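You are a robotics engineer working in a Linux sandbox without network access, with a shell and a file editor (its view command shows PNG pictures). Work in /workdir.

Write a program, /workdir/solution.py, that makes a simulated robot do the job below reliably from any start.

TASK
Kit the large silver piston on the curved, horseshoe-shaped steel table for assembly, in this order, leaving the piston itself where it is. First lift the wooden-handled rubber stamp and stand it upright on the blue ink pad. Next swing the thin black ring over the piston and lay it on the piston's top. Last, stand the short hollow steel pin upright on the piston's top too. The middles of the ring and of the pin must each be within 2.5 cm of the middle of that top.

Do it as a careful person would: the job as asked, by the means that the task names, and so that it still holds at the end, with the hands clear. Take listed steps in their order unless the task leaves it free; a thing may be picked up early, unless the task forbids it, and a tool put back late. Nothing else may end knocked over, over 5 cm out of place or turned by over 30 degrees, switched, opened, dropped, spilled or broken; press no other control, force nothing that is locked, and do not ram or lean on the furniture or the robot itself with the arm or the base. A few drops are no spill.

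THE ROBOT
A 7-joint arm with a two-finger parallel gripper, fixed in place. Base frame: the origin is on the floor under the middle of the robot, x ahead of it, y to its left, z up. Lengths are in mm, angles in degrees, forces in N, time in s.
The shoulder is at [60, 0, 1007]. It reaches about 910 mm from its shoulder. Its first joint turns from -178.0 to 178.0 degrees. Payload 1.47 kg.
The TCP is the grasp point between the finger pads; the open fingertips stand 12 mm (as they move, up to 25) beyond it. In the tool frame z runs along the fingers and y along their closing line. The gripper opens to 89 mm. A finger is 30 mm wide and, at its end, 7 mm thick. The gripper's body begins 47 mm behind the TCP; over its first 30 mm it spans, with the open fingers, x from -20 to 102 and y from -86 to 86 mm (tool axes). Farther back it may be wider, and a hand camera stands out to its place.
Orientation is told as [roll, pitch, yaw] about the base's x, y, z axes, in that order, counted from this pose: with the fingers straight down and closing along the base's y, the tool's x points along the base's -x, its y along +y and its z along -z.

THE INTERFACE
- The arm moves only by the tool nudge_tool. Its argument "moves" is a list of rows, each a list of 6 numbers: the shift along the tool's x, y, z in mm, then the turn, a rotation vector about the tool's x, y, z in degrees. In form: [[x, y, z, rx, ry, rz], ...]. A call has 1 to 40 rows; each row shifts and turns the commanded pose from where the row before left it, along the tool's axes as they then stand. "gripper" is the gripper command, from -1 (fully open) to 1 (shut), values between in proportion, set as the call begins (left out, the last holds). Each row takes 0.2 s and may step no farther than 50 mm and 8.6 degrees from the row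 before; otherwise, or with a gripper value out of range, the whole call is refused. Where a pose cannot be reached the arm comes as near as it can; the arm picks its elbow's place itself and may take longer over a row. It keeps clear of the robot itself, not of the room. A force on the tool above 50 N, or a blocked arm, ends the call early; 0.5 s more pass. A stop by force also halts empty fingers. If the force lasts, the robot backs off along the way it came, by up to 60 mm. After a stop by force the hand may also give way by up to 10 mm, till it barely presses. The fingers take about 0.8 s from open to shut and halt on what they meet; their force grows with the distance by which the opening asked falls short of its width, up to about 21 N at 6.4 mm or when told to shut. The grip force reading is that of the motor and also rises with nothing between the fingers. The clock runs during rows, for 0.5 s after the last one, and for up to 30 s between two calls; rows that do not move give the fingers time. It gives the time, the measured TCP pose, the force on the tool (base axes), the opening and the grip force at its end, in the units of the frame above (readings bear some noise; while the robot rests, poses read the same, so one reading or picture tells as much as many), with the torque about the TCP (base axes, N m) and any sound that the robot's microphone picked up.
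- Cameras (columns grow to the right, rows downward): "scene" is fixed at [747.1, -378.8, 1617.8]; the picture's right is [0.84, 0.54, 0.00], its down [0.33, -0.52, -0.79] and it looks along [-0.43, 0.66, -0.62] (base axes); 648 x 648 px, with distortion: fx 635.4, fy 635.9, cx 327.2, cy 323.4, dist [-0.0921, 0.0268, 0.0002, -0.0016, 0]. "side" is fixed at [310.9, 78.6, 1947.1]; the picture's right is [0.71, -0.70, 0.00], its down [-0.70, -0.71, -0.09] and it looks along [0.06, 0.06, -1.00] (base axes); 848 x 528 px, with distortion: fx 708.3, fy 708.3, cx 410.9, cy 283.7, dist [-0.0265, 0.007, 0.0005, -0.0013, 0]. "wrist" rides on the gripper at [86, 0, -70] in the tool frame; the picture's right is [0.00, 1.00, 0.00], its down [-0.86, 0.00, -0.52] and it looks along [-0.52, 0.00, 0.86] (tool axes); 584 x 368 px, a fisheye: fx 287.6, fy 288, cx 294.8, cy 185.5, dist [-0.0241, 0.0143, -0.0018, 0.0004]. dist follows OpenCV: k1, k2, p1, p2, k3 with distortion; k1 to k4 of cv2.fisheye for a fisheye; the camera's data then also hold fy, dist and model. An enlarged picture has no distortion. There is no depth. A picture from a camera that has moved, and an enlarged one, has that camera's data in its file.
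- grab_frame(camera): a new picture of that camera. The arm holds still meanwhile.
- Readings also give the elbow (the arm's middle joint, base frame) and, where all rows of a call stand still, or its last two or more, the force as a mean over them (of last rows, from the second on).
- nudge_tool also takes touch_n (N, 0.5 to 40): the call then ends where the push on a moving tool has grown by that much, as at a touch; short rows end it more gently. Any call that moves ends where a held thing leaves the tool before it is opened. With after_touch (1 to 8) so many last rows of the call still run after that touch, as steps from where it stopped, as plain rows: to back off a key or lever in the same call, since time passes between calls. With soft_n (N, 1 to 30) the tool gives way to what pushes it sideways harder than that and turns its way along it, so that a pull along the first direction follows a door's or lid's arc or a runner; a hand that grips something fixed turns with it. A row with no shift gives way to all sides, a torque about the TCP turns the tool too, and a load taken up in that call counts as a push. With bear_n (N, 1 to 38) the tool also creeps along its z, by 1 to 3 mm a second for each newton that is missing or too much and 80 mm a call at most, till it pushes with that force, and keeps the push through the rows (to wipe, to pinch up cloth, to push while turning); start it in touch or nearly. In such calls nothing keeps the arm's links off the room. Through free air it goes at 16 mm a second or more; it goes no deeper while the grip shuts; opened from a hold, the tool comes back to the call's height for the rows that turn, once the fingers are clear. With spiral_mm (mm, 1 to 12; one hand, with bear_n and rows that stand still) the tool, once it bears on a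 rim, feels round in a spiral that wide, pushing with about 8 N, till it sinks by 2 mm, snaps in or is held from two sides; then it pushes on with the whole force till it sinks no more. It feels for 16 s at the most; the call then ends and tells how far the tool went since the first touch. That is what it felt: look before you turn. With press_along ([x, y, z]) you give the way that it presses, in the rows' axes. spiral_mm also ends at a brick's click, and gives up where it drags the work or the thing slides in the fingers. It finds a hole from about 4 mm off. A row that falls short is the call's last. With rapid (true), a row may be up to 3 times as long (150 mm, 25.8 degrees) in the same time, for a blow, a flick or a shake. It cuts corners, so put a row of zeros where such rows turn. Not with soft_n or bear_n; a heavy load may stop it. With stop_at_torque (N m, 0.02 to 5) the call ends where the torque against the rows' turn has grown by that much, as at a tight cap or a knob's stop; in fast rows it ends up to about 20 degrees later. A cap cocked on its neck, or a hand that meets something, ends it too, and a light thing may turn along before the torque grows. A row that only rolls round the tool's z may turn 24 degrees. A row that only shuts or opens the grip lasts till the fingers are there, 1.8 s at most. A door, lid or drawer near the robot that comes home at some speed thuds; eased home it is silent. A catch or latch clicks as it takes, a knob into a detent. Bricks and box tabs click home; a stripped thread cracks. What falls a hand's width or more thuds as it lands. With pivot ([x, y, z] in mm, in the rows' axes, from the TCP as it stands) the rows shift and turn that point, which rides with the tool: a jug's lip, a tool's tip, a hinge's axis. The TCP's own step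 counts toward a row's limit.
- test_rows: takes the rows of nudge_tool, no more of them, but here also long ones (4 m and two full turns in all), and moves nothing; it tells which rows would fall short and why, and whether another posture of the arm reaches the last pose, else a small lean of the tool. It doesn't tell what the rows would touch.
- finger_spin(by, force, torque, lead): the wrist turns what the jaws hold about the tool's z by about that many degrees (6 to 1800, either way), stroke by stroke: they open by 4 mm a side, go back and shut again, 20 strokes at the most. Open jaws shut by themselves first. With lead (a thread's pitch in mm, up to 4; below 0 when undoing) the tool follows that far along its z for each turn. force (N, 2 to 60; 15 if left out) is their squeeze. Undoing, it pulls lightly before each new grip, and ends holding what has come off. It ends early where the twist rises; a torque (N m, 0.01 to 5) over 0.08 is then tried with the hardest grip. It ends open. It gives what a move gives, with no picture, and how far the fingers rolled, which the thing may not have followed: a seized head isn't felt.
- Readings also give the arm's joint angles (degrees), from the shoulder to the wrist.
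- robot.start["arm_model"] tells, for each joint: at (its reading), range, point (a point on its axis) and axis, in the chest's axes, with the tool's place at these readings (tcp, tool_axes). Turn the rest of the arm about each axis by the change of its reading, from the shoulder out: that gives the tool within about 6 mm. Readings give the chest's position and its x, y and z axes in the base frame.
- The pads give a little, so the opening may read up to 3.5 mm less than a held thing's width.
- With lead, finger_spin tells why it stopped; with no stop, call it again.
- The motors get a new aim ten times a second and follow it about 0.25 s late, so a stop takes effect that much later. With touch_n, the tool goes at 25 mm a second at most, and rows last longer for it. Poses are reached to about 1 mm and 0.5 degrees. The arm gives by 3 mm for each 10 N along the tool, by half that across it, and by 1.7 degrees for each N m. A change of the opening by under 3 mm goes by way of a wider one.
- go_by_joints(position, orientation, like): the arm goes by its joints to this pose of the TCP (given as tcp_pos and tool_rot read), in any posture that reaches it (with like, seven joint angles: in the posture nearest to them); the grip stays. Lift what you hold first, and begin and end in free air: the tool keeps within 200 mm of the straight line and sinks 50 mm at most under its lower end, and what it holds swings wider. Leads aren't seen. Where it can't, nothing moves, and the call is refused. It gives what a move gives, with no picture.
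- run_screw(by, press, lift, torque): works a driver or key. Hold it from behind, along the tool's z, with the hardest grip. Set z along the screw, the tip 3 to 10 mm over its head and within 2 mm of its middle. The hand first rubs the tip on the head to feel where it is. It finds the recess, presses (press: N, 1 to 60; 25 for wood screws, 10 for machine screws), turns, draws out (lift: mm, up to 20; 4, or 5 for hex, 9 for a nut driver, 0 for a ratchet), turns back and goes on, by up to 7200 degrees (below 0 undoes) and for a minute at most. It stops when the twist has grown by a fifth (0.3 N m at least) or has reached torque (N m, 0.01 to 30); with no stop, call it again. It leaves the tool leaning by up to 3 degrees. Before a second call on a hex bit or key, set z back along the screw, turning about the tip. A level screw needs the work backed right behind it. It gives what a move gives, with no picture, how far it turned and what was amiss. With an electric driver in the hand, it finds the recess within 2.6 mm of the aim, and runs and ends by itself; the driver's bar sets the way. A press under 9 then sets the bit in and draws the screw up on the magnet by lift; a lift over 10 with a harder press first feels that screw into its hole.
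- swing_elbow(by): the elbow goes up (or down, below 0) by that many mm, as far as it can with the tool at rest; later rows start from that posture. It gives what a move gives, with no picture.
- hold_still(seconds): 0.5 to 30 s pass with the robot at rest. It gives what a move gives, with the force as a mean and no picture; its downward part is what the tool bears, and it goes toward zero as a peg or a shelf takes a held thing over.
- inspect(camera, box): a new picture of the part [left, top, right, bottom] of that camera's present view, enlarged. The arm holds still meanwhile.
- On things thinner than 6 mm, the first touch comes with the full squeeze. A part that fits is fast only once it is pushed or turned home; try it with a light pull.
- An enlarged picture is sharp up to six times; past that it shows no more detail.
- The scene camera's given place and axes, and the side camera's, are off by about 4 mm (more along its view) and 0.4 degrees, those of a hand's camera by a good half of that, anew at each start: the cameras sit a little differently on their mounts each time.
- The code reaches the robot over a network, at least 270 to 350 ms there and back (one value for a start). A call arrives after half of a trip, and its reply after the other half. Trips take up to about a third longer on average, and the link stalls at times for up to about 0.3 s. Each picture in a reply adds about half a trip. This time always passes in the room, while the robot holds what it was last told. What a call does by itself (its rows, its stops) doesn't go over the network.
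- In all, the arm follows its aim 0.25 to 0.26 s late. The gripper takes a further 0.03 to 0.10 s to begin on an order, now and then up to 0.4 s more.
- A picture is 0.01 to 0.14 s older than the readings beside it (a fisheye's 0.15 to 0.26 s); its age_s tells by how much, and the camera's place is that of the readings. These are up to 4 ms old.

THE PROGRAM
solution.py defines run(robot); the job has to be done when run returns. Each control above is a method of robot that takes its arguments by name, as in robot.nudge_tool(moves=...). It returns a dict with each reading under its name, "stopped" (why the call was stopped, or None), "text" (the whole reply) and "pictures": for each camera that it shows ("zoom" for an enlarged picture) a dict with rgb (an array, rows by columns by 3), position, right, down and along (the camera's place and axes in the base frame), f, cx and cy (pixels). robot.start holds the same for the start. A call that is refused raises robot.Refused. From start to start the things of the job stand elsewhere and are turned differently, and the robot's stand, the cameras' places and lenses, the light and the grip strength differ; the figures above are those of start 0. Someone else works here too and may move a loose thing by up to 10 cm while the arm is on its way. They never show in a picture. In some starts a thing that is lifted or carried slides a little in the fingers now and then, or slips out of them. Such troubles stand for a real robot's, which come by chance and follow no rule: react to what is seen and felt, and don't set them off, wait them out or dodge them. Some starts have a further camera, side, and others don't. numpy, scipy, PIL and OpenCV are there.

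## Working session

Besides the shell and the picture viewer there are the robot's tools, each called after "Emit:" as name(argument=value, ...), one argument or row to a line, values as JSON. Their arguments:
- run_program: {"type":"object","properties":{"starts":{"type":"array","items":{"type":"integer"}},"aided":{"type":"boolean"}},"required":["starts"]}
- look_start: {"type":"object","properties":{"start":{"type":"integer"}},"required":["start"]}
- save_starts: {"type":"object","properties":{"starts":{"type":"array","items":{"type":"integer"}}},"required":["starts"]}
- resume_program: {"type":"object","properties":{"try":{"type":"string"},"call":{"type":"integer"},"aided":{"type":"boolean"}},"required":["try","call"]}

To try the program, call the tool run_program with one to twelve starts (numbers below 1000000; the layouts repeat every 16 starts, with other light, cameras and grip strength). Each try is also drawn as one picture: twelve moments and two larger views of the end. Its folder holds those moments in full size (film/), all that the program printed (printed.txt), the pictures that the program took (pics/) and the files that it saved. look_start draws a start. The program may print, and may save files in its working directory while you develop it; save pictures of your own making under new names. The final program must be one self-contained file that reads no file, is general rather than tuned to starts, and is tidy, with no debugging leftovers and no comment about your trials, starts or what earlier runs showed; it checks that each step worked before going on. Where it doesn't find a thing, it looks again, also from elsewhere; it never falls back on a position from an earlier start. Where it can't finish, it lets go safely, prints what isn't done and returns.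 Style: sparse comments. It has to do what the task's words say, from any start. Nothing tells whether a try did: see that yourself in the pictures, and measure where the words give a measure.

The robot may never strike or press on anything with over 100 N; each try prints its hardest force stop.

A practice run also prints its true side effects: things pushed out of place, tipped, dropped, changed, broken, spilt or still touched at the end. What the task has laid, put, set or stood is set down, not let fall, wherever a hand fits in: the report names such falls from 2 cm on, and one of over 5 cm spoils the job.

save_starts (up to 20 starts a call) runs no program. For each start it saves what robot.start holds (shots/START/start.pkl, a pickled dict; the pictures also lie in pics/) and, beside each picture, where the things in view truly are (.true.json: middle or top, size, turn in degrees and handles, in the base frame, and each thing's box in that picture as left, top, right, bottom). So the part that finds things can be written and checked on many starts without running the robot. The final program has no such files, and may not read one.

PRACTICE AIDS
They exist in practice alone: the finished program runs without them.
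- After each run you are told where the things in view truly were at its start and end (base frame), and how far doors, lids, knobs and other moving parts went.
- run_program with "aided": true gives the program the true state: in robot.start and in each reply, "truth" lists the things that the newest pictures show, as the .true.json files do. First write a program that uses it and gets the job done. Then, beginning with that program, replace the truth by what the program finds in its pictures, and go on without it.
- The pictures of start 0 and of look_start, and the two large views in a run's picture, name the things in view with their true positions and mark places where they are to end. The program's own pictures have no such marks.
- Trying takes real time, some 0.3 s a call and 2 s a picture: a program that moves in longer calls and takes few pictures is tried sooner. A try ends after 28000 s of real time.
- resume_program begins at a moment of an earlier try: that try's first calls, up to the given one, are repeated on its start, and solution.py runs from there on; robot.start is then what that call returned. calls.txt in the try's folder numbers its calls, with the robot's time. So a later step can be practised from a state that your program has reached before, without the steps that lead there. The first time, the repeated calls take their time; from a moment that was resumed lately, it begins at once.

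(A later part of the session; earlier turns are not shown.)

```bash
cd /workdir && ls && ls dev runs | head -120 && md5sum dev/core.py solution.py && wc -l dev/core.py
```

```text
dev
pics
runs
shots
solution.py
start0
view
dev:
aided1.py
aided2.py
base.py
build.sh
cam.py
core.py
core_v1.py
core_v2.py
core_v3.py
core_v4.py
data.py
ds.py
emulate.py
ev1.py
ev2.py
ev3.py
ev4.py
final_v1.py
footer.py
log.py
mc.py
mc0.py
mc1.py
mc2.py
mc3.py
mkres.sh
mont.py
motion0.py
resume.py
sum.sh
t1.py
t10.py
t11.py
t12.py
t13.py
t14.py
t15.py
t16.py
t17.py
t18.py
t2.py
t3.py
t4.py
t5.py
t6.py
t7.py
t8.py
t9.py
vision.py
vision_old.py

runs:
002_start0
003_start0
004_start0
005_start1
005_start10
005_start11
005_start14
005_start2
005_start3
005_start4
005_start5
005_start6
005_start7
005_start8
005_start9
006_start1
007_start10
008_start9
009_start9
010_start3
012_start0
012_start1
013_start16
013_start17
013_start21
013_start23
013_start26
013_start27
013_start30
013_start31
014_start32
014_start33
014_start34
014_start35
014_start36
014_start37
014_start38
014_start39
015_start32
015_start33
016_start34
016_start35
016_start36
016_start37
016_start38
016_start39
016_start40
016_start41
017_start42
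017_start43
018_start44
018_start45
018_start46
018_start47
018_start48
018_start49
018_start50
018_start51
018_start52
018_start53
019_start46
019_start48
019_start54
019_start55
019_start56
019_start57
019_start58
d7aaf56a9521e80e245eafab8235cd7e  dev/core.py
1bb584fbb0d204a55f941e39b8f5ba30  solution.py
946 dev/core.py
```

```bash
cd /workdir && sed -n 1,470p dev/core.py
```

```text
"""Kits the large piston: the stamp onto the ink pad, then the ring and the pin onto the piston's top."""
from dataclasses import dataclass, replace
from itertools import product

import cv2
import numpy as np
from scipy.spatial.transform import Rotation

STEPS = (('stamp', 'pad'), ('ring', 'piston'), ('pin', 'piston'))


class Setback(Exception):
    """An attempt failed, and another may work."""


class Stuck(Exception):
    """The job cannot go on."""


# ---------------------------------------------------------------- things

def turn(axes, degrees):
    return Rotation.from_euler(axes, degrees, degrees=True).as_matrix()


def wrap(degrees, period=360):
    return (degrees + period / 2) % period - period / 2


def apart(a, b):
    return np.linalg.norm(a[:2] - b[:2])


def spread(places, distance, count):
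    """The first places that do not lie close to an earlier one."""
    kept = []
    for xy in places:
        if len(kept) < count and all(apart(xy, other) > distance for other in kept):
            kept.append(xy)
    return kept


def lathe(*profile):
    a = np.linspace(0, 2 * np.pi, 40, endpoint=False)
    return np.vstack([np.c_[r * np.cos(a), r * np.sin(a), np.full(len(a), z)] for r, z in profile])


def block(length, width, *heights):
    steps = np.linspace(-0.5, 0.5, 7)
    return np.array(list(product(length * steps, width * steps, heights)))


# Convex parts from the foot up, each with or without the thing's tint.
PARTS = {
    'piston': [(lathe((61.3, 125)), 0), (lathe((37.8, 125)), 0)],
    'pad': [(block(89, 59, 1, 12), 0), (block(79, 49, 13), 1)],
    'ring': [(lathe((36.5, 2)), 1), (lathe((33, 2)), 0)],
    'pin': [(lathe((10.3, 0), (10.3, 30), (10.3, 60)), 0), (lathe((10.3, 60)), 1), (lathe((6.6, 60)), 0)],
    'bolt': [(lathe((20, 0), (20, 16)), 0), (lathe((20, 16)), 0), (lathe((6, 16)), 0)],
    'stamp': [(block(53, 29, 4, 20), 1), (block(52, 28, 20), 1), (lathe((7, 20), (7.5, 44)), 1),
              (lathe((9, 44), (14.3, 52), (14.3, 56), (12.5, 66), (9, 70)), 1)],
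}
# A lying pin shows a streak of light along its back.
LYING = {'pin': [PARTS['pin'][0], (block(2, 9, 1, 59) - [8, 0, 0], 1)], 'stamp': [PARTS['stamp'][i] for i in (0, 2, 3)]}
TINT = {'pad': 'blue', 'ring': 'dark', 'pin': 'light', 'stamp': 'wood'}
# Ways to rest: the turn from upright, the place of a mark on the thing's axis, its height, the period of the yaw.
RESTS = {
    'piston': {'up': (np.eye(3), 125, 125, 0)},
    'pad': {'up': (np.eye(3), 13, 13, 180)},
    'ring': {'up': (np.eye(3), 2, 2, 0)},
    'bolt': {'up': (np.eye(3), 16, 16, 0)},
    'pin': {'up': (np.eye(3), 60, 60, 0), 'side': (turn('y', 90), 30, 11, 180)},
    'stamp': {'up': (np.eye(3), 56, 56, 180), 'side': (turn('zy', [90, 91]), 56, 14.5, 360),
              'end': (turn('y', 104), 56, 14.5, 360)},
}
# The least match at which a close look counts as having seen the thing.
SURE = {'piston': 0.4, 'pad': 0.45, 'ring': 0.5, 'bolt': 0.5, 'pin': 0.52, 'stamp': 0.58}
# The height and half size of the surfaces that can carry a thing.
TOPS = {'pad': (13, np.array([45, 30])), 'piston': (123, 62)}
# The width and length, and the place on the axis to grasp when upright and when lying.
GRIPS = {'stamp': (28, 70, 52, 56), 'pin': (22, 60, 42, 38)}
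# Grips on the ring, by its wall or across it: the distance from its middle, the width, the opening and the cost.
RING_GRIPS = ((33, 7, 37, 0), (-33, 7, 37, 0), (33, 7, 21, 100), (-33, 7, 21, 100), (0, 72, 88, 300))


@dataclass
class Thing:
    kind: str
    xy: np.ndarray
    floor: float
    yaw: float = 0.0
    rest: str = 'up'
    score: float = 0.0

    @property
    def mark(self):
        return np.array([*self.xy, self.floor + RESTS[self.kind][self.rest][2]])

    @property
    def axes(self):
        return turn('z', self.yaw) @ RESTS[self.kind][self.rest][0]

    @property
    def yaws(self):
        return np.arange(0, RESTS[self.kind][self.rest][3] or 1, 15)

    @property
    def top(self):
        return self.floor + TOPS[self.kind][0]

    @property
    def sure(self):
        return self.score >= SURE[self.kind]

    def at(self, points):
        return (np.asarray(points) - [0, 0, RESTS[self.kind][self.rest][1]]) @ self.axes.T + self.mark

    def parts(self):
        return [(self.at(points), tint) for points, tint in (PARTS if self.rest == 'up' else LYING)[self.kind]]

    def outline(self):
        return np.vstack([points for points, _ in self.parts()])

    def cloud(self):
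        """Points that fill the room which the thing takes up."""
        foot = np.array([*self.xy, self.floor])
        shell = self.outline() - foot
        points = np.vstack([foot + shell * [a, a, b] for a in (1, 0.4) for b in (1, 0.8, 0.6, 0.4, 0.2)])
        return points[np.unique(np.round(points / 5), axis=0, return_index=True)[1]]

    def covers(self, xy):
        offset, half = ((xy - self.xy) @ self.axes[:2, :2]), TOPS[self.kind][1]
        return np.all(np.abs(offset) < half) if self.kind == 'pad' else np.linalg.norm(offset) < half


# ---------------------------------------------------------------- vision

class View:
    def __init__(self, picture, hidden=()):
        self.cam = picture
        self.eye = np.asarray(picture['position'], float)
        self.axes = np.array([picture['right'], picture['down'], picture['along']], float)
        self.blurred = {0: np.log(np.asarray(picture['rgb'], np.float32) + 10)}
        self.grey = self.blurred[0].mean(2)
        warmth = self.blurred[0][..., 0] - self.blurred[0][..., 2]
        self.cast = float(np.median(warmth[self.grey >= min(np.log(30), np.median(self.grey))]))
        self.warmth = warmth - self.cast
        self.valid = 1 - self.cover(hidden)

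    def cover(self, solids):
        mask = np.zeros(self.grey.shape, np.uint8)
        for points in solids:
            cv2.fillConvexPoly(mask, cv2.convexHull(np.clip(self.project(points), -5000, 5000).astype(np.int32)), 1)
        return mask

    def project(self, points):
        cam = self.cam
        x, y, z = np.moveaxis((np.asarray(points) - self.eye) @ self.axes.T, -1, 0)
        k = cam.get('dist', np.zeros(5))
        r = np.hypot(x, y) + 1e-9
        if cam.get('model') == 'fisheye':
            angle = np.arctan2(r, z)
            scale = angle * np.polyval([*k[::-1], 1], angle * angle) / r
            a, b = x * scale, y * scale
        else:
            depth = np.maximum(z, r / 2)
            x, y = x / depth, y / depth
            r2 = x * x + y * y
            scale = np.polyval([k[4], k[1], k[0], 1], r2)
            a = x * scale + 2 * k[2] * x * y + k[3] * (r2 + 2 * x * x)
            b = y * scale + 2 * k[3] * x * y + k[2] * (r2 + 2 * y * y)
        return np.stack([cam['cx'] + cam['f'] * a, cam['cy'] + cam.get('fy', cam['f']) * b], -1).astype(np.float32)

    def steep(self, point, degrees):
        return self.eye[2] - point[2] > np.cos(np.radians(degrees)) * np.linalg.norm(self.eye - point)

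    def shows(self, thing):
        uv = self.project(thing.outline()[None])
        return self.steep(thing.mark, 52) and cv2.remap(self.valid, uv, None, cv2.INTER_NEAREST).mean() > 0.85

    def plan(self, centre, n, step, tint):
        """Edge directions, tint, edge strength and visibility on a level square, n steps round centre."""
        grid = np.arange(-n, n + 1) * step
        x, y = np.meshgrid(grid + centre[0], grid + centre[1])
        uv = self.project(np.dstack([x, y, np.full_like(x, centre[2])]))
        seen = cv2.erode(cv2.remap(self.valid, uv, None, cv2.INTER_NEAREST), np.ones((5, 5), np.uint8)) > 0
        if not seen.any():
            return None
        pixels = int(step * self.cam['f'] / np.linalg.norm(self.eye - centre) + 0.3)
        pixels *= pixels > 1
        if pixels not in self.blurred:
            self.blurred[pixels] = cv2.GaussianBlur(self.blurred[0], (0, 0), 0.4 * pixels)
        image = cv2.remap(self.blurred[pixels], uv, None, cv2.INTER_CUBIC, borderMode=cv2.BORDER_REPLICATE)
        if tint in ('dark', 'light'):
            kernel = np.ones((2 * int(4.5 / step) + 1,) * 2, np.uint8)
            hat = cv2.MORPH_BLACKHAT if tint == 'dark' else cv2.MORPH_TOPHAT
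            colour = cv2.morphologyEx(image.mean(2), hat, kernel) - 0.05
        else:
            colour = (image[..., 0] - image[..., 2] - self.cast) * (1 if tint == 'wood' else -1) - 0.15
        edges = edge_field(image, seen)
        plan = np.dstack([edges, np.clip(colour / 0.25, 0, 1), np.linalg.norm(edges, axis=2), seen])
        return (plan * seen[..., None]).astype(np.float32)


def edge_field(image, seen=None):
    """Gradient direction at twice its angle, so of either sign; of length 1 on clear edges."""
    image = cv2.GaussianBlur(image, (0, 0), 0.8)
    gx = np.atleast_3d(cv2.Sobel(image, cv2.CV_32F, 1, 0, scale=1 / 8))
    gy = np.atleast_3d(cv2.Sobel(image, cv2.CV_32F, 0, 1, scale=1 / 8))
    xx, yy, xy = (gx * gx).mean(2), (gy * gy).mean(2), (gx * gy).mean(2)
    noise = 0.25 ** 2 if seen is None else max(0.012 ** 2, 6 * np.percentile((xx + yy)[seen], 25))
    return np.dstack([xx - yy, 2 * xy]) / (xx + yy + noise)[..., None]


def sketch(thing, eye, step, alone):
    """The template of a thing as seen from eye, on the level plane through its mark; if alone, with a calm surround."""
    mark, shapes = thing.mark, []
    for points, tint in thing.parts():
        points = eye + (points - eye) * (eye[2] - mark[2]) / np.maximum(eye[2] - points[:, 2:], 5)
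        shapes.append(((points[:, :2] - mark[:2]) / step, tint))
    near, far = int(2 + 3 / step), int(3 + 10 / step)
    n = int(max(np.abs(points).max() for points, _ in shapes)) + far + 2
    image, colour = np.zeros((2, 6 * n + 3, 6 * n + 3), np.float32)
    for level, (points, tint) in enumerate(shapes):
        outline = cv2.convexHull(np.round(((points + n) * 3 + 1) * 16).astype(np.int32))
        cv2.fillConvexPoly(image, outline, level + 1, shift=4)
        cv2.fillConvexPoly(colour, outline, tint, shift=4)
    image, colour = (cv2.resize(a, (2 * n + 1,) * 2, interpolation=cv2.INTER_AREA) for a in (image, colour))
    edges = edge_field(image)
    edges /= np.linalg.norm(edges, axis=2).sum()
    away = cv2.distanceTransform(((colour if thing.kind == 'ring' else image) == 0).astype(np.uint8), cv2.DIST_L2, 3)
    halo = (away > near) & (away <= far)
    halo = alone * halo / halo.sum()
    share = 1
    if colour.any():
        colour, share = 0.4 * (colour / colour.sum() - halo), 0.6
    return np.dstack([share * edges, colour, -0.6 * share * halo, np.linalg.norm(edges, axis=2)]).astype(np.float32)


def fit(views, thing, reach, step, twists):
    """The best match of the thing in the views, within reach of where it is thought to be."""
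    turned = [replace(thing, yaw=thing.yaw + twist) for twist in (twists if len(thing.yaws) > 1 else [0])]
    m = int(reach / step)
    total = np.zeros((len(turned), 2 * m + 1, 2 * m + 1), np.float32)
    for view in views:
        if not view.steep(thing.mark, 70):
            continue
        templates = [sketch(t, view.eye, step, reach > 15) for t in turned]
        n = max(len(template) for template in templates) // 2
        plan = view.plan(thing.mark, m + n, step, TINT.get(thing.kind))
        for k, template in enumerate(templates if plan is not None else []):
            part = slice(n - len(template) // 2, len(plan) - n + len(template) // 2)
            match, sight = (cv2.matchTemplate(plan[part, part, c].copy(), template[..., c].copy(), cv2.TM_CCORR)
                            for c in (slice(4), 4))
            scores = np.maximum(match, 0) / np.maximum(sight, 0.6)
            total[k] += (cv2.dilate(scores, np.ones((5, 5), np.uint8)) if len(views) > 1 else scores) ** 2
    k, row, col = np.unravel_index(total.argmax(), total.shape)
    return replace(turned[k], xy=thing.xy + (np.array([col, row]) - m) * step, score=float(np.sqrt(total[k, row, col])))


def refine(view, thing):
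    rough = fit([view], thing, 15, 1.2, range(-12, 13, 6))
    return fit([view], rough, 4, 0.6, (-3, 0, 3))


def by_score(things):
    return sorted(things, key=lambda thing: -thing.score)


def best(things):
    return by_score(things)[0]


def black_all_round(view, ring):
    """Tells the ring from the chamfer of the piston's recess, which is as wide but only dark in parts."""
    points = ring.at(lathe(*[(r, 2) for r in range(28, 44)])).reshape(16, -1, 3)
    grey = cv2.remap(view.grey, view.project(points), None, cv2.INTER_LINEAR)
    return np.percentile(np.minimum(grey[0], grey[-1]) - grey[3:-3].min(0), 28) > 0.58


# ---------------------------------------------------------------- arm

DOWN = np.diag([-1.0, 1.0, -1.0])
OPEN = 88.9


def tip(width):
    """How far the fingertips stand beyond the grasp point."""
    return np.sqrt(55 ** 2 - (35.5 - (OPEN - min(width, OPEN)) / 2) ** 2) - 30


def hand(width):
    """Boxes (low and high corner) round the fingers, then round the body and the camera, in tool axes."""
    a, t = width / 2, tip(width)
    finger = np.array([[[-15, a, t - 14], [15, a + 8, t]], [[-15, a, t - 40], [15, a + 18, t - 14]],
                       [[-18, a - 8, -80], [18, a + 43, t - 40]]])
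    body = [[[-22, -50, -150], [110, 50, -47]], [[-65, -50, -280], [50, 50, -82]]]
    return np.concatenate([finger, np.sort(finger * [1, -1, 1], axis=1), body])


def loose(width):
    return min(OPEN, width + 30)


def corners(box):
    return np.array(list(product(*np.transpose(box))))


def frame(pose):
    """The tool's axes in a pose: x, y, z, the heading of the camera's side and the fingers' lean toward it."""
    return turn('yz', [pose[4], pose[3] + 180]) @ DOWN


def on_floor(xy, floor, heading, lean, opening):
    """The pose with the open fingertips on the floor and the lowest part of the pads beside xy."""
    pose = np.array([0, 0, 0, heading, lean], float)
    axes, side, reach = frame(pose), -np.sign(lean), tip(opening)
    pose[:3] = *xy - axes[:2] @ [8 * side, 0, reach - 6], floor - axes[2] @ [15 * side, 0, reach]
    return pose


def raised(pose, by):
    return pose + [0, 0, by, 0, 0]


def line(start, goal, step):
    n = max(1, np.linalg.norm((goal - start)[:3]) / step, np.linalg.norm((goal - start)[3:]) / np.clip(step / 3, 3, 8))
    return list(np.linspace(start, goal, int(np.ceil(n)) + 1)[1:])


def clearance(pose, boxes, points):
    local = ((points - pose[:3]) @ frame(pose))[:, None]
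    outside = np.maximum(np.maximum(boxes[:, 0] - local, local - boxes[:, 1]), 0)
    return np.sqrt((outside ** 2).sum(2).min(initial=1e6))


class Arm:
    def __init__(self, robot):
        self.robot = robot
        self.model = {key: np.array(value, float) for key, value in robot.start['arm_model'].items()}
        self.chest = np.array(robot.start['chest axes']).T, np.array(robot.start['chest position'])
        self.shoulder = self.chest[0] @ self.model['point'][1] + self.chest[1]
        self.note(robot.start)

    def note(self, reply):
        self.axes = turn('xyz', reply['tool_rot']) @ DOWN
        self.width, self.joints = reply['grip_width'], np.array(reply['joint angles'])
        outward = self.bearing(reply['tcp_pos'])
        heading, lean = np.degrees([np.arctan2(self.axes[1, 0], self.axes[0, 0]), np.arcsin(self.axes[2, 0])])
        self.pose = np.array([*reply['tcp_pos'], outward + wrap(heading - outward), lean])
        return reply

    def placed(self, solids):
        return [points @ self.axes.T + self.pose[:3] for points in solids]

    def bearing(self, xy):
        return np.degrees(np.arctan2(xy[1] - self.shoulder[1], xy[0] - self.shoulder[0]))

    def chain(self, joints):
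        """The joints' points and axes, and the tool's place and axes, at these joint angles."""
        model, (rotation, shift) = self.model, self.chest
        turns = Rotation.from_rotvec(model['axis'] * np.radians(joints - model['at'])[:, None]).as_matrix()
        points, axes = [], []
        for point, axis, turned in zip(model['point'], model['axis'], turns):
            points.append(rotation @ point + shift)
            axes.append(rotation @ axis)
            rotation, shift = rotation @ turned, shift + rotation @ (point - turned @ point)
        return np.array(points), np.array(axes), rotation @ model['tcp'] + shift, rotation @ model['tool_axes'].T

    def towards(self, joints, pose, free=1):
        """The joint angles after one least step toward the pose, and how far off they were."""
        points, axes, place, tool = self.chain(joints)
        error = np.r_[pose[:3] - place, 200 * Rotation.from_matrix(frame(pose) @ tool.T).as_rotvec()]
        jacobian = np.c_[np.cross(axes, place - points), 200 * axes].T * free
        change = np.degrees(jacobian.T @ np.linalg.solve(jacobian @ jacobian.T + 100 * np.eye(6), error))
        return joints + change / max(1, np.abs(change).max() / 25), np.linalg.norm(error)

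    def spare(self, joints):
        """The degrees left before an end stop, a straight elbow or wrist, or an upper arm that leans far back."""
        low, high = self.model['range'].T
        ends = np.minimum(joints - low, high - joints) - [4, 4, 4, 4, 4, 4, 18]
        return min(*ends, joints[1] + 43, joints[3] - 42, abs(joints[5]) - 11)

    def posture(self, pose):
        """Joint angles for the pose with the elbow on top, or None if it cannot be reached with some to spare."""
        outward = self.bearing(pose)
        joints = np.array([outward, -20, 0, 100, 0, 100, outward - pose[3]])
        for _ in range(30):
            joints, error = self.towards(joints, pose, [1, 1, 0, 1, 1, 1, 1])
            if error < 0.5:
                return joints if self.spare(joints) > 4 else None
        return None

    def manages(self, poses, joints=None):
        """Whether the joints can take the tool through the poses, from these angles or from where they are."""
        joints = self.joints if joints is None else joints
        least = min(0, self.spare(joints) - 1)
        for pose in poses:
            for _ in range(3):
                joints, error = self.towards(joints, pose)
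            if error > 3 or self.spare(joints) < least:
                return False
        return True

    def follow(self, poses, **options):
        """Goes through the poses; tells whether a touch ended that."""
        for first in range(0, len(poses), 40):
            rows, place, axes = [], self.pose[:3], self.axes
            for pose in poses[first:first + 40]:
                rotation = Rotation.from_matrix(axes.T @ frame(pose)).as_rotvec(degrees=True)
                rows.append(np.r_[axes.T @ (pose[:3] - place), rotation].tolist())
                place, axes = pose[:3], frame(pose)
            reply = self.note(self.robot.nudge_tool(moves=rows, **options))
            if reply['stopped'] and 'as much as was asked' in reply['stopped']:
                return True
            if reply['stopped'] or np.linalg.norm(self.pose[:3] - place) > 12:
                raise Setback(reply['stopped'] or 'the arm fell short')
        return False

    def move(self, goal, step, **options):
        return self.follow(line(self.pose, goal, step), **options)

    def fly(self, goal):
        """Goes by the joints, so that the elbow ends on top; does nothing if that is out of reach or hardly a move."""
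        joints = self.posture(goal)
        if joints is None or (np.linalg.norm((goal - self.pose)[:3]) < 25 and np.abs(joints - self.joints).max() < 15):
            return
        orientation = Rotation.from_matrix(frame(goal) @ DOWN).as_euler('xyz', degrees=True)
        try:
            reply = self.note(self.robot.go_by_joints(position=goal[:3].tolist(), orientation=orientation.tolist(),
                                                      like=joints.tolist()))
        except self.robot.Refused:
            return self.move(goal, 35)
        if reply['stopped']:
            raise Setback(reply['stopped'])

    def grip(self, width):
        if abs(width - self.width) > 1:
            self.note(self.robot.nudge_tool(moves=[[0] * 6] * 4, gripper=float(1 - 2 * width / OPEN)))


# ---------------------------------------------------------------- job

# Heights over the table: of a carried thing, of the hand as it aims, and of the hand on its way.
LIFT, NEAR, CRUISE = 15, 112, 285
# How far a carry runs on until the loss of its load has stopped it.
OVERRUN = 70


@dataclass
class Hold:
    """A pose of the hand on a thing, and the turn about the closing line that would stand the thing up."""
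    thing: Thing
    pose: np.ndarray
    width: float
    opening: float
    swing: float = 0.0
    cost: float = 0.0

    @property
    def above(self):
        return np.r_[self.pose[:2], self.thing.floor + NEAR, self.pose[3:]]

    @property
    def depth(self):
        """How far the hand has to rise to be clear of the thing."""
        return 22 if self.thing.kind == 'ring' else 48

    def held(self, points):
        """Points of the resting thing in tool axes."""
```

```bash
cd /workdir && sed -n 470,940p dev/core.py
```

```text
        """Points of the resting thing in tool axes."""
        return (points - self.pose[:3]) @ frame(self.pose)


class Job:
    def __init__(self, robot):
        self.robot = robot
        self.arm = Arm(robot)
        self.things, self.places = {}, []
        self.table = self.load = None
        self.views = [View(picture) for picture in robot.start['pictures'].values()]
        self.set_down, self.done = set(), set()
        self.setbacks = 0

    # ---- looking

    def view(self, picture):
        solids = [corners(box + [[-2], [2]]) for box in hand(self.arm.width)[:6]]
        if self.load and self.load.thing.kind != 'ring':
            solids += [self.load.held(points) for points, _ in self.load.thing.parts()]
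        return View(picture, self.arm.placed(solids))

    def look(self, skip=None):
        """Takes a hand picture and keeps up with the things that it shows."""
        view = self.view(self.robot.grab_frame(camera='wrist')['pictures']['wrist'])
        for kind, thing in self.things.items():
            if kind not in (skip, 'bolt') and thing.floor < self.table + 8 and view.shows(thing):
                seen = refine(view, thing)
                if seen.score < 0.35:
                    rivals = [t for t in self.search([view], kind, thing.xy, 110) if t.rest == thing.rest]
                    seen = best([seen] + [refine(view, t) for t in rivals[:2]])
                if seen.sure:
                    self.things[kind] = seen
        return view

    def enlarge(self, view, thing):
        height, width = view.grey.shape
        scale = view.cam['f'] / np.linalg.norm(view.eye - thing.mark)
        half = min(height / 2 - 1, (np.ptp(thing.outline()[:, 0]) / 2 + 55) * scale)
        u, v = np.clip(view.project(thing.mark), half, [width - 1 - half, height - 1 - half])
        reply = self.robot.inspect(camera='wrist', box=[int(x) for x in (u - half, v - half, u + half, v + half)])
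        return self.view(reply['pictures']['zoom'])

    def fixed_views(self):
        cameras = [name for name in self.robot.start['pictures'] if name != 'wrist']
        return [View(self.robot.grab_frame(camera=name)['pictures'][name]) for name in cameras]

    def tiles(self, centre, radius, size):
        count = int(radius / size + 0.5)
        places = [centre + size * np.array(step) for step in product(range(-count, count + 1), repeat=2)]
        return [xy for xy in places if apart(xy, centre) < radius + size * 0.7 and self.in_range(xy, size * 0.7)]

    def in_range(self, xy, slack=0):
        bearing, piston = self.arm.bearing, self.things.get('piston')
        aside = piston and not slack and abs(wrap(bearing(xy) - bearing(piston.xy))) > 100
        return not aside and 150 - slack < apart(xy, self.arm.shoulder) < 740 + slack

    def bases(self, kind):
        return [self.things[name] for name in TOPS if name in self.things and kind in dict(STEPS)]

    def floor_at(self, xy, kind):
        return max([self.table] + [base.top for base in self.bases(kind) if base.covers(xy)])

    def search(self, views, kind, centre, radius):
        """Likely places of a thing, upright or fallen, on the table or on another thing, best first."""
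        size = 120 if kind in ('pin', 'stamp') else 240
        places = [(xy, self.table, size) for xy in self.tiles(centre, radius, size)]
        places += [(xy, base.top, 44) for base in self.bases(kind) if apart(base.xy, centre) < radius + 60
                   for xy in self.tiles(base.xy, 44, 44)]
        guesses = [(Thing(kind, xy, floor, rest=rest), size) for xy, floor, size in places for rest in RESTS[kind]
                   if rest == 'up' or kind in self.things]
        found = [fit(views, guess, size / 2 + 2, 2, guess.yaws) for guess, size in guesses]
        return by_score(thing for thing in found if self.in_range(thing.xy) and apart(thing.xy, centre) < radius + 30
                        and abs(self.floor_at(thing.xy, kind) - thing.floor) < 5)

    def confirm(self, view, guess):
        close = self.enlarge(view, guess)
        thing, piston = refine(close, guess), self.things['piston']
        in_recess = thing.kind == 'ring' and apart(thing.xy, piston.xy) < 8 and 'pin' not in self.done
        return thing if thing.sure and (not in_recess or black_all_round(close, thing)) else None

    def guesses(self, kind):
        """Where the thing was; then likely places round there, seen from two sides; then those in all cameras."""
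        last, piston = self.things.get(kind), self.things['piston'].xy
        if last is None:
            yield from self.search(self.views, kind, piston, 700)[:2]
        else:
            if last.score:
                yield last
            across = turn('z', self.arm.bearing(last.xy))[:2, 1] * (45 + 15 * (self.setbacks % 3))
            views = [self.overlook(last.xy + side * across, kind) for side in (-1, 1)]
            nearby = self.search(views, kind, last.xy, 200)[:16]
            yield from by_score(fit(views, thing, 8, 1.2, (-7, 0, 7)) for thing in nearby)[:5]
        views = self.fixed_views()
        views += [self.overlook(xy, kind) for xy in [piston] + self.places] + self.fixed_views()
        yield from self.search(views, kind, piston, 700)[:6]

    def find(self, kind):
        for guess in self.guesses(kind):
            thing = self.confirm(self.overlook(guess.xy, kind), guess)
            if thing:
                if kind == 'pin' and thing.rest == 'side':
                    # Its ends look alike; the foot is the one that has stayed nearer to where it was.
                    foot = self.things[kind].at([0, 0, 0])
                    thing.yaw += 180 * (apart(thing.at([0, 0, 60]), foot) < apart(thing.at([0, 0, 0]), foot))
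                self.things[kind] = thing
                return thing
        raise Stuck(f'the {kind} was not found')

    def find_piston(self):
        """Finds the piston that carries the stamp, and the table's height from the size of its top."""
        shoulder, height = self.arm.shoulder, self.arm.pose[2]
        for attempt in range(4):
            pistons = [fit(self.views, Thing('piston', xy, top - 125), 180, 4, [0])
                       for top in np.arange(height - 400, height - 70, 25) for xy in self.tiles(shoulder[:2], 740, 360)]
            pistons = by_score(p for p in pistons if self.in_range(p.xy))[:24]
            stamps = [Thing('stamp', p.xy, p.top) for p in pistons]
            piston = best(replace(p, score=p.score + 2 * fit(self.views, s, 24, 3, s.yaws).score)
                          for p, s in zip(pistons, stamps))
            self.table = piston.floor
            view = self.overlook(piston.xy + [30 * attempt, -30 * attempt])
            piston = best(fit([view], replace(piston, floor=piston.floor + dz), 70, 2, [0]) for dz in range(-60, 61, 6))
            close = self.enlarge(view, piston)
            ray = (piston.xy - close.eye[:2]) / (piston.mark[2] - close.eye[2])
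            piston = best(fit([close], replace(piston, xy=piston.xy + ray * dz, floor=piston.floor + dz), 4, 0.6, [0])
                          for dz in range(-8, 9))
            stamp = Thing('stamp', piston.xy, piston.top)
            stamp = refine(close, fit([close], stamp, 45, 1.5, stamp.yaws))
            if piston.sure and (stamp.sure or attempt):
                self.views.append(view)
                self.table = piston.floor
                self.things.update(piston=piston, stamp=stamp)
                return
            self.views = self.fixed_views() + [view]
        raise Stuck('the piston was not found')

    # ---- moving

    def obstacles(self, skip=None):
        return np.vstack([np.zeros((0, 3))] + [thing.cloud() for kind, thing in self.things.items() if kind != skip])

    def aloft(self, xy, z):
        """A pose about over xy with the camera outward, leaning and drawn in as far as the reach demands."""
        shoulder = self.arm.shoulder
        radius = apart(xy, shoulder)
        for more in range(0, 60, 2):
            share = (max(radius, 335) - max(0, more - 12) * 6) / radius
            pose = np.array([*shoulder[:2] + share * (xy - shoulder[:2]), z, self.arm.bearing(xy), min(12 + more, 24)])
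            if self.arm.posture(pose) is not None:
                return pose
        raise Stuck('a place is out of reach')

    def rise(self):
        arm, top = self.arm, self.aloft(self.arm.pose[:2], self.table + CRUISE)
        if arm.pose[2] < top[2] - 15:
            shifts = [turn('z', top[3])[:, 0] * outward for outward in (0, -60, 60, -120, 120)]
            ways = (self.way(np.r_[top[:3] + shift, turned]) for shift in shifts for turned in (arm.pose[3:], top[3:]))
            arm.follow(next(filter(arm.manages, ways), None) or self.way(top))

    def overlook(self, xy, skip=None):
        self.rise()
        self.arm.fly(self.aloft(xy, self.table + CRUISE))
        return self.look(skip)

    def gap(self):
        return 15 if not self.load or self.load.thing.kind == 'ring' else 25

    def route(self, goal, step):
        """A straight way; but a load meets or leaves the piston well over the table, on the side where the ring lay."""
        start, piston, via = self.arm.pose, self.things.get('piston'), []
        if self.load:
            near, far = sorted((start, goal), key=lambda pose: apart(pose, piston.xy))
            if apart(near, piston.xy) < 80 and apart(far, piston.xy) > 230:
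                way = self.places[0] - piston.xy
                via = [np.r_[piston.xy + 170 * way / np.linalg.norm(way), near[2:]]]
        stops = [np.r_[pose[:2], start[2], pose[3:]] if self.load else pose for pose in (start, *via, goal)]
        return np.array([start] + [pose for a, b in zip(stops, stops[1:]) for pose in line(a, b, step)])

    def way(self, goal):
        """Poses that lead to goal over what is in between; a load is kept low."""
        start, load, gap = self.arm.pose, self.load, self.gap()
        step, climb = (18, 42) if load else (30, 35)
        boxes, points = hand(self.arm.width), self.obstacles()
        hull = np.vstack([corners(box) for box in boxes])
        if load:
            outline = load.held(load.thing.outline())
            hull, boxes = np.vstack([hull, outline]), np.concatenate([boxes, [[outline.min(0), outline.max(0)]]])
        path = self.route(goal, step)
        path[-1, 2] = goal[2]
        for i, pose in enumerate(path):
            low = self.table + LIFT - (hull @ frame(pose)[2]).min()
            low = low if load and 0 < i < len(path) - 1 else max(low, pose[2])
            close = points[np.linalg.norm(points[:, :2] - pose[:2], axis=1) < 260]
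            pose[2] = max(low, self.table + CRUISE)
            while pose[2] > low and (room := clearance(pose, boxes, close) - gap) > 0.5:
                pose[2] = max(low, pose[2] - room)
        index = np.arange(len(path))
        path[:, 2] = (path[:, 2] - climb * np.abs(index - index[:, None])).max(1)
        return line(start, path[0], 30) + list(path[1:]) + line(path[-1], goal, step)

    def rooms(self, holds):
        """For each hold, how far the open hand keeps from other things and its body from the floor."""
        thing = holds[0].thing
        points = self.obstacles(thing.kind)
        points = points[points[:, 2] > thing.floor + 3]
        for hold in holds:
            boxes = hand(hold.opening)
            lowest = hold.pose[2] + (np.vstack([corners(box) for box in boxes[6:]]) @ frame(hold.pose)[2]).min()
            poses = [raised(hold.pose, share * hold.depth) for share in (0, 0.5, 1)]
            yield min(lowest - thing.floor, *(clearance(pose, boxes, points) for pose in poses))

    def ranked(self, holds):
        """The possible holds, those with the most room for the hand and the easiest posture first."""
        favourite, rated = 45 * ((self.setbacks + 1) % 3 - 1), []
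        for hold, room in zip(holds, self.rooms(holds)):
            postures = [self.arm.posture(raised(hold.pose, by)) for by in (0, hold.depth)] if room > 3 else [None]
            if all(joints is not None for joints in postures):
                strain = 0.3 * abs(postures[0][6] - favourite) + 8 * max(0, -33 - postures[0][1])
                rated.append((hold.cost + strain - 10 * min(room, 20), hold))
        return [hold for _, hold in sorted(rated, key=lambda entry: entry[0])]

    def carry(self, holds, height):
        """Takes the load to this height over the first of the holds that the arm can get to."""
        for hold in holds:
            way = self.way(raised(hold.pose, height))
            if self.arm.manages(way + [hold.pose]):
                self.arm.follow(way)
                self.check_grip()
                return hold
        raise Setback('there is no way to set the load down')

    def headings(self, xy):
        return self.arm.bearing(xy) + np.arange(-140, 141, 10)

    # ---- handling

    def ring_grasps(self, ring, headings):
        for heading, lean, (aside, width, opening, cost) in product(headings, (0, -12, 12, 22), RING_GRIPS):
            pose = on_floor(ring.xy + turn('z', heading)[:2, 1] * aside, ring.floor, heading, lean, opening)
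            yield Hold(ring, pose, width, opening, cost=cost + 12 * abs(lean))

    def grasps(self, thing):
        """Ways to take the thing. A fallen one is best taken aslant, so that a quarter turn stands it up."""
        headings = self.headings(thing.xy)
        if thing.kind == 'ring':
            return list(self.ring_grasps(thing, headings))
        width, length, upright, lying = GRIPS[thing.kind]
        if thing.rest == 'up':
            piston = self.things['piston']
            least = self.aloft(piston.xy, piston.top + NEAR)[4]
            return [Hold(thing, np.array([*thing.at([0, 0, upright]), heading, lean]), width, loose(width), cost=cost)
                    for heading, (lean, cost) in product(headings, ((least, 0), (24, 12), (-24, 120)))]
        holds, outward, quarter = [], self.arm.bearing(thing.xy), 98 if thing.rest == 'end' else 90
        stem = {'pin': (22, width), 'stamp': (12, 30 if thing.rest == 'end' else 54)}[thing.kind]
        ways = [(about, lying, width) for about in (-30, 0, 30, 150, 180, 210)]
        ways += [(0, *stem), (180, *stem), (90, length / 2, length), (270, length / 2, length)]
        for (about, place, span), lean in product(ways, range(-30, 56, 17)):
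            heading = outward + wrap(thing.yaw + about - outward)
            pose = on_floor(thing.at([0, 0, place])[:2], thing.floor, heading, lean, loose(span))
            swing = {(0, lying, -30): quarter, (180, lying, 55): -quarter}.get((about, place, lean), 0)
            cost = 0 if swing else 200 + span + abs(lean) + 60 * bool(about % 90)
            holds.append(Hold(thing, pose, span, loose(span), swing, cost))
        return holds

    def handy(self, thing):
        """Whether the thing can easily be taken again, and stood up if it lies."""
        return bool(self.ranked([hold for hold in self.grasps(thing) if hold.cost < 100]))

    def fly_over(self, holds):
        """Turns the hand for the first of the holds that it can come down to from the present height."""
        arm = self.arm
        for hold, outward in product(holds, (0, -40, 40, -80, 80, -120, 120)):
            top = np.r_[hold.pose[:2] + turn('z', arm.bearing(hold.pose))[:2, 0] * outward, arm.pose[2], hold.pose[3:]]
            joints = arm.posture(top)
            if joints is not None and arm.manages(line(top, hold.above, 30) + line(hold.above, hold.pose, 30), joints):
                arm.fly(top)
                return hold
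        raise Setback('there is no room for the hand')

    def approach(self, thing):
        """Brings the open hand over the thing, and aims anew from there."""
        arm, kind = self.arm, thing.kind
        hold = self.fly_over(self.ranked(self.grasps(thing)))
        arm.grip(hold.opening)
        arm.follow(self.way(hold.above))
        seen = refine(self.look(kind), thing)
        twist = 0 if thing.rest == 'up' else seen.yaw - thing.yaw
        xy = seen.xy + turn('z', twist)[:2, :2] @ (hold.pose[:2] - thing.xy)
        hold = replace(hold, thing=seen, pose=np.r_[xy, hold.pose[2:] + [0, twist, 0]])
        # A thing that leans on another matches less well, but in the same place as before.
        there = seen.sure or (seen.score > 0.3 and apart(seen.xy, thing.xy) < 7)
        self.things[kind] = seen if there else replace(thing, score=0)
        if not there or min(self.rooms([hold])) < 1:
            raise Setback(f'things have moved at the {kind}')
        arm.move(np.r_[xy, arm.pose[2], hold.pose[3:]], 10)
        return hold

    def pick(self, thing):
        arm, kind = self.arm, thing.kind
        hold = self.approach(thing)
        low = kind == 'ring' or thing.rest != 'up'
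        if arm.move(raised(hold.pose, 16 * low), 5, touch_n=4):
            raise Setback('a finger met something')
        if low and (not arm.move(raised(hold.pose, -14), 2, touch_n=2.5) or arm.pose[2] > hold.pose[2] + 11):
            raise Setback(f'the fingers did not get down beside the {kind}')
        if thing.rest != 'up':
            arm.move(raised(arm.pose, tip(hold.width) - tip(arm.width)), 5)
        arm.grip(0)
        self.set_down.discard(kind)
        if not self.grips(hold):
            raise Setback(f'the fingers missed the {kind}')
        self.load = replace(hold, pose=np.r_[hold.pose[:2], arm.pose[2], hold.pose[3:]])
        del self.things[kind]
        arm.move(raised(self.load.pose, LIFT), 5)
        self.check_grip()

    def grips(self, hold):
        return abs(self.arm.width - hold.width) < 5

    def holding(self):
        return self.load and self.arm.width > 2

    def check_grip(self):
        if not self.grips(self.load):
            raise Setback('the grip is lost')

    def restings(self, xy, floor, swing=0):
        """Holds that rest the load at xy: as it rested, or stood up by the swing."""
        load, holds = self.load, []
        thing = load.thing
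        foot = load.held(thing.at([0, 0, 0]) if swing else np.array([*thing.xy, thing.floor]))
        for heading, more in product(self.headings(xy), (0, 6, 12) if thing.kind == 'ring' else [0]):
            pose = np.array([0, 0, 0, heading, load.pose[4] + swing + more])
            pose[:3] = [*xy, floor] - frame(pose) @ foot
            across = frame(pose) @ frame(load.pose).T @ thing.axes[:, 1]
            yaw = np.degrees(np.arctan2(-across[0], across[1])) if swing else thing.yaw + heading - load.pose[3]
            rested = Thing(thing.kind, xy, floor, yaw, 'up' if swing else thing.rest, score=1)
            cost = 10 * more + 0.1 * abs(heading - self.arm.pose[3])
            holds.append(Hold(rested, pose, load.width, loose(load.width), cost=cost))
        return holds

    def as_seen(self, hold):
        """The hold with the least tilt in the fingers that explains the stamp's wooden outline as it touches down."""
        arm, parts = self.arm, [points for points, _ in hold.thing.parts()]
        picture = self.robot.grab_frame(camera='wrist')['pictures']['wrist']
        view = View(picture, arm.placed(corners(box) for box in hand(arm.width)[[0, 1, 3, 4]]))
        wood, rated = np.clip(10 * view.warmth - 2.5, -1, 1) * view.valid, []
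        for tilt, ahead, up in product(range(-30, 43, 6), range(-15, 19, 3), range(-15, 31, 3)):
            guess = replace(hold, pose=hold.pose + [*turn('z', hold.pose[3]) @ [ahead, 0, up], 0, tilt])
            solids = arm.placed(guess.held(points) for points in parts)
            if abs(solids[0][:, 2].min() - hold.thing.floor - 4) < 9:
                rated.append(((wood * view.cover(solids)).sum(), abs(tilt), guess))
        most = max((score for score, _, _ in rated), default=0)
        likely = [entry for entry in rated if entry[0] > max(0.96 * most, 500)]
        return min(likely, key=lambda entry: (entry[1], -entry[0]))[2] if likely else hold

    def lower(self, hold, tries=3):
        """Sets the load down by touch, rights it if it has tilted in the fingers, lets go and rises clear."""
        arm, pose, kind = self.arm, hold.pose, hold.thing.kind
        arm.move(np.r_[pose[:2], arm.pose[2], pose[3:]], 8)
        if not arm.move(raised(pose, -12), 2, touch_n=2.5):
            raise Setback(f'the {kind} met nothing to rest on')
        early = arm.pose[2] - pose[2]
        if early > 17 and hold.thing.floor > self.table + 100:
            # Held by its very end it hangs askew, and would topple off the piston.
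            self.load.pose = raised(self.load.pose, early)
            raise Setback(f'the {kind} has slid in the fingers')
        self.check_grip()
        seen = self.as_seen(hold) if (kind, hold.thing.rest) == ('stamp', 'up') and tries else hold
        if abs(seen.pose[4] - pose[4]) > 9:
            self.load = seen
            arm.move(raised(arm.pose, LIFT), 5)
            return self.lower(self.carry([seen], LIFT), tries - 1)
        self.things[kind], self.load = hold.thing, None
        arm.grip(hold.opening)
        arm.move(raised(arm.pose, hold.depth), 10)

    def put_on(self, name):
        for _ in range(4):
            base = self.things[name]
            holds = self.restings(base.xy, base.top)
            for hold in holds if name == 'pad' else []:
                hold.cost += 0.7 * abs(wrap(hold.thing.yaw - base.yaw, 180))
            hold = self.carry(self.ranked(holds), self.gap() + 8)
            view = self.look(name)
            seen = refine(view, base)
            if not seen.sure:
                seen = next(iter(self.search(self.fixed_views() + [view], name, base.xy, 130)), base)
                seen = seen if apart(seen.xy, base.xy) > 15 else base
            self.things[name] = seen
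            if apart(seen.xy, base.xy) < 10:
                pose = hold.pose + [*seen.xy - base.xy, 0, 0, 0]
                self.lower(replace(hold, thing=replace(hold.thing, xy=seen.xy), pose=pose))
                self.set_down.add(hold.thing.kind)
                return
        raise Setback(f'the {name} keeps moving')

    def put_on_table(self):
        """Sets the load down on a free spot nearby, between places where things have stood."""
        here, points = self.arm.pose[:2], self.obstacles()
        known = cv2.convexHull(np.float32(self.places + [self.things['piston'].xy, self.load.thing.xy]))
        spots = []
        for xy in self.tiles(here, 400, 16):
            inside = cv2.pointPolygonTest(known, tuple(map(float, xy)), True)
            if inside > -8:
                room = np.linalg.norm(points[:, :2] - xy, axis=1).min()
                spots.append((0.15 * apart(xy, here) - min(room, 100) - min(inside, 20), xy))
        spots = spread([xy for _, xy in sorted(spots, key=lambda spot: spot[0])], 45, 8)
        holds = (hold for swing in (self.load.swing, 0) for xy in spots
                 for hold in self.ranked(self.restings(xy, self.table, swing))[:12:3] if self.handy(hold.thing))
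        self.lower(self.carry(holds, LIFT + 5))

    def let_go(self):
        """Sets down what is still held, on the table or at worst right below, and leaves the hand open."""
        arm = self.arm
        try:
            if self.holding():
                self.put_on_table()
        except Setback:
            if self.holding():
                arm.move(raised(arm.pose, self.table - arm.pose[2]), 3, touch_n=2.5)
        if self.load:
            thing, back = self.load.thing, self.load.pose[:2] - arm.pose[:2]
            xy = arm.pose[:2] + back * min(1, OVERRUN / (np.linalg.norm(back) + 1))
            self.things[thing.kind] = replace(thing, xy=xy, floor=self.table, score=0)
        self.load = None
        arm.grip(max(loose(arm.width), 50))

    def in_place(self, thing, name):
        base = self.things[name]
        return thing.rest == 'up' and abs(thing.floor - base.top) < 5 and apart(thing.xy, base.xy) < 18

    def transfer(self, kind, name):
        for _ in range(12):
            try:
                thing = self.find(kind)
                # What has slipped into place is set down anew, but for the ring, which cannot have fallen far.
                if self.in_place(thing, name) and (kind in self.set_down or kind == 'ring'):
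                    return
                self.pick(thing)
                if thing.rest == 'up':
                    self.put_on(name)
                else:
                    self.put_on_table()
            except Setback:
                self.setbacks += 1
                self.let_go()
        raise Stuck(f'the {kind} could not be put on the {name}')

    def work(self):
        self.find_piston()
        for kind in ('ring', 'pin', 'pad'):
            self.places.append(self.find(kind).xy)
        self.things['bolt'] = best(self.search(self.views, 'bolt', self.things['piston'].xy, 400))
        # The second round checks that the earlier steps still hold.
        for kind, name in 2 * STEPS:
            self.done.discard(kind)
            self.transfer(kind, name)
            self.done.add(kind)

    def withdraw(self):
        self.let_go()
        if self.table is not None:
            self.rise()


def run(robot):
    job = Job(robot)
    try:
        job.work()
    except (Stuck, Setback, robot.Refused) as trouble:
```

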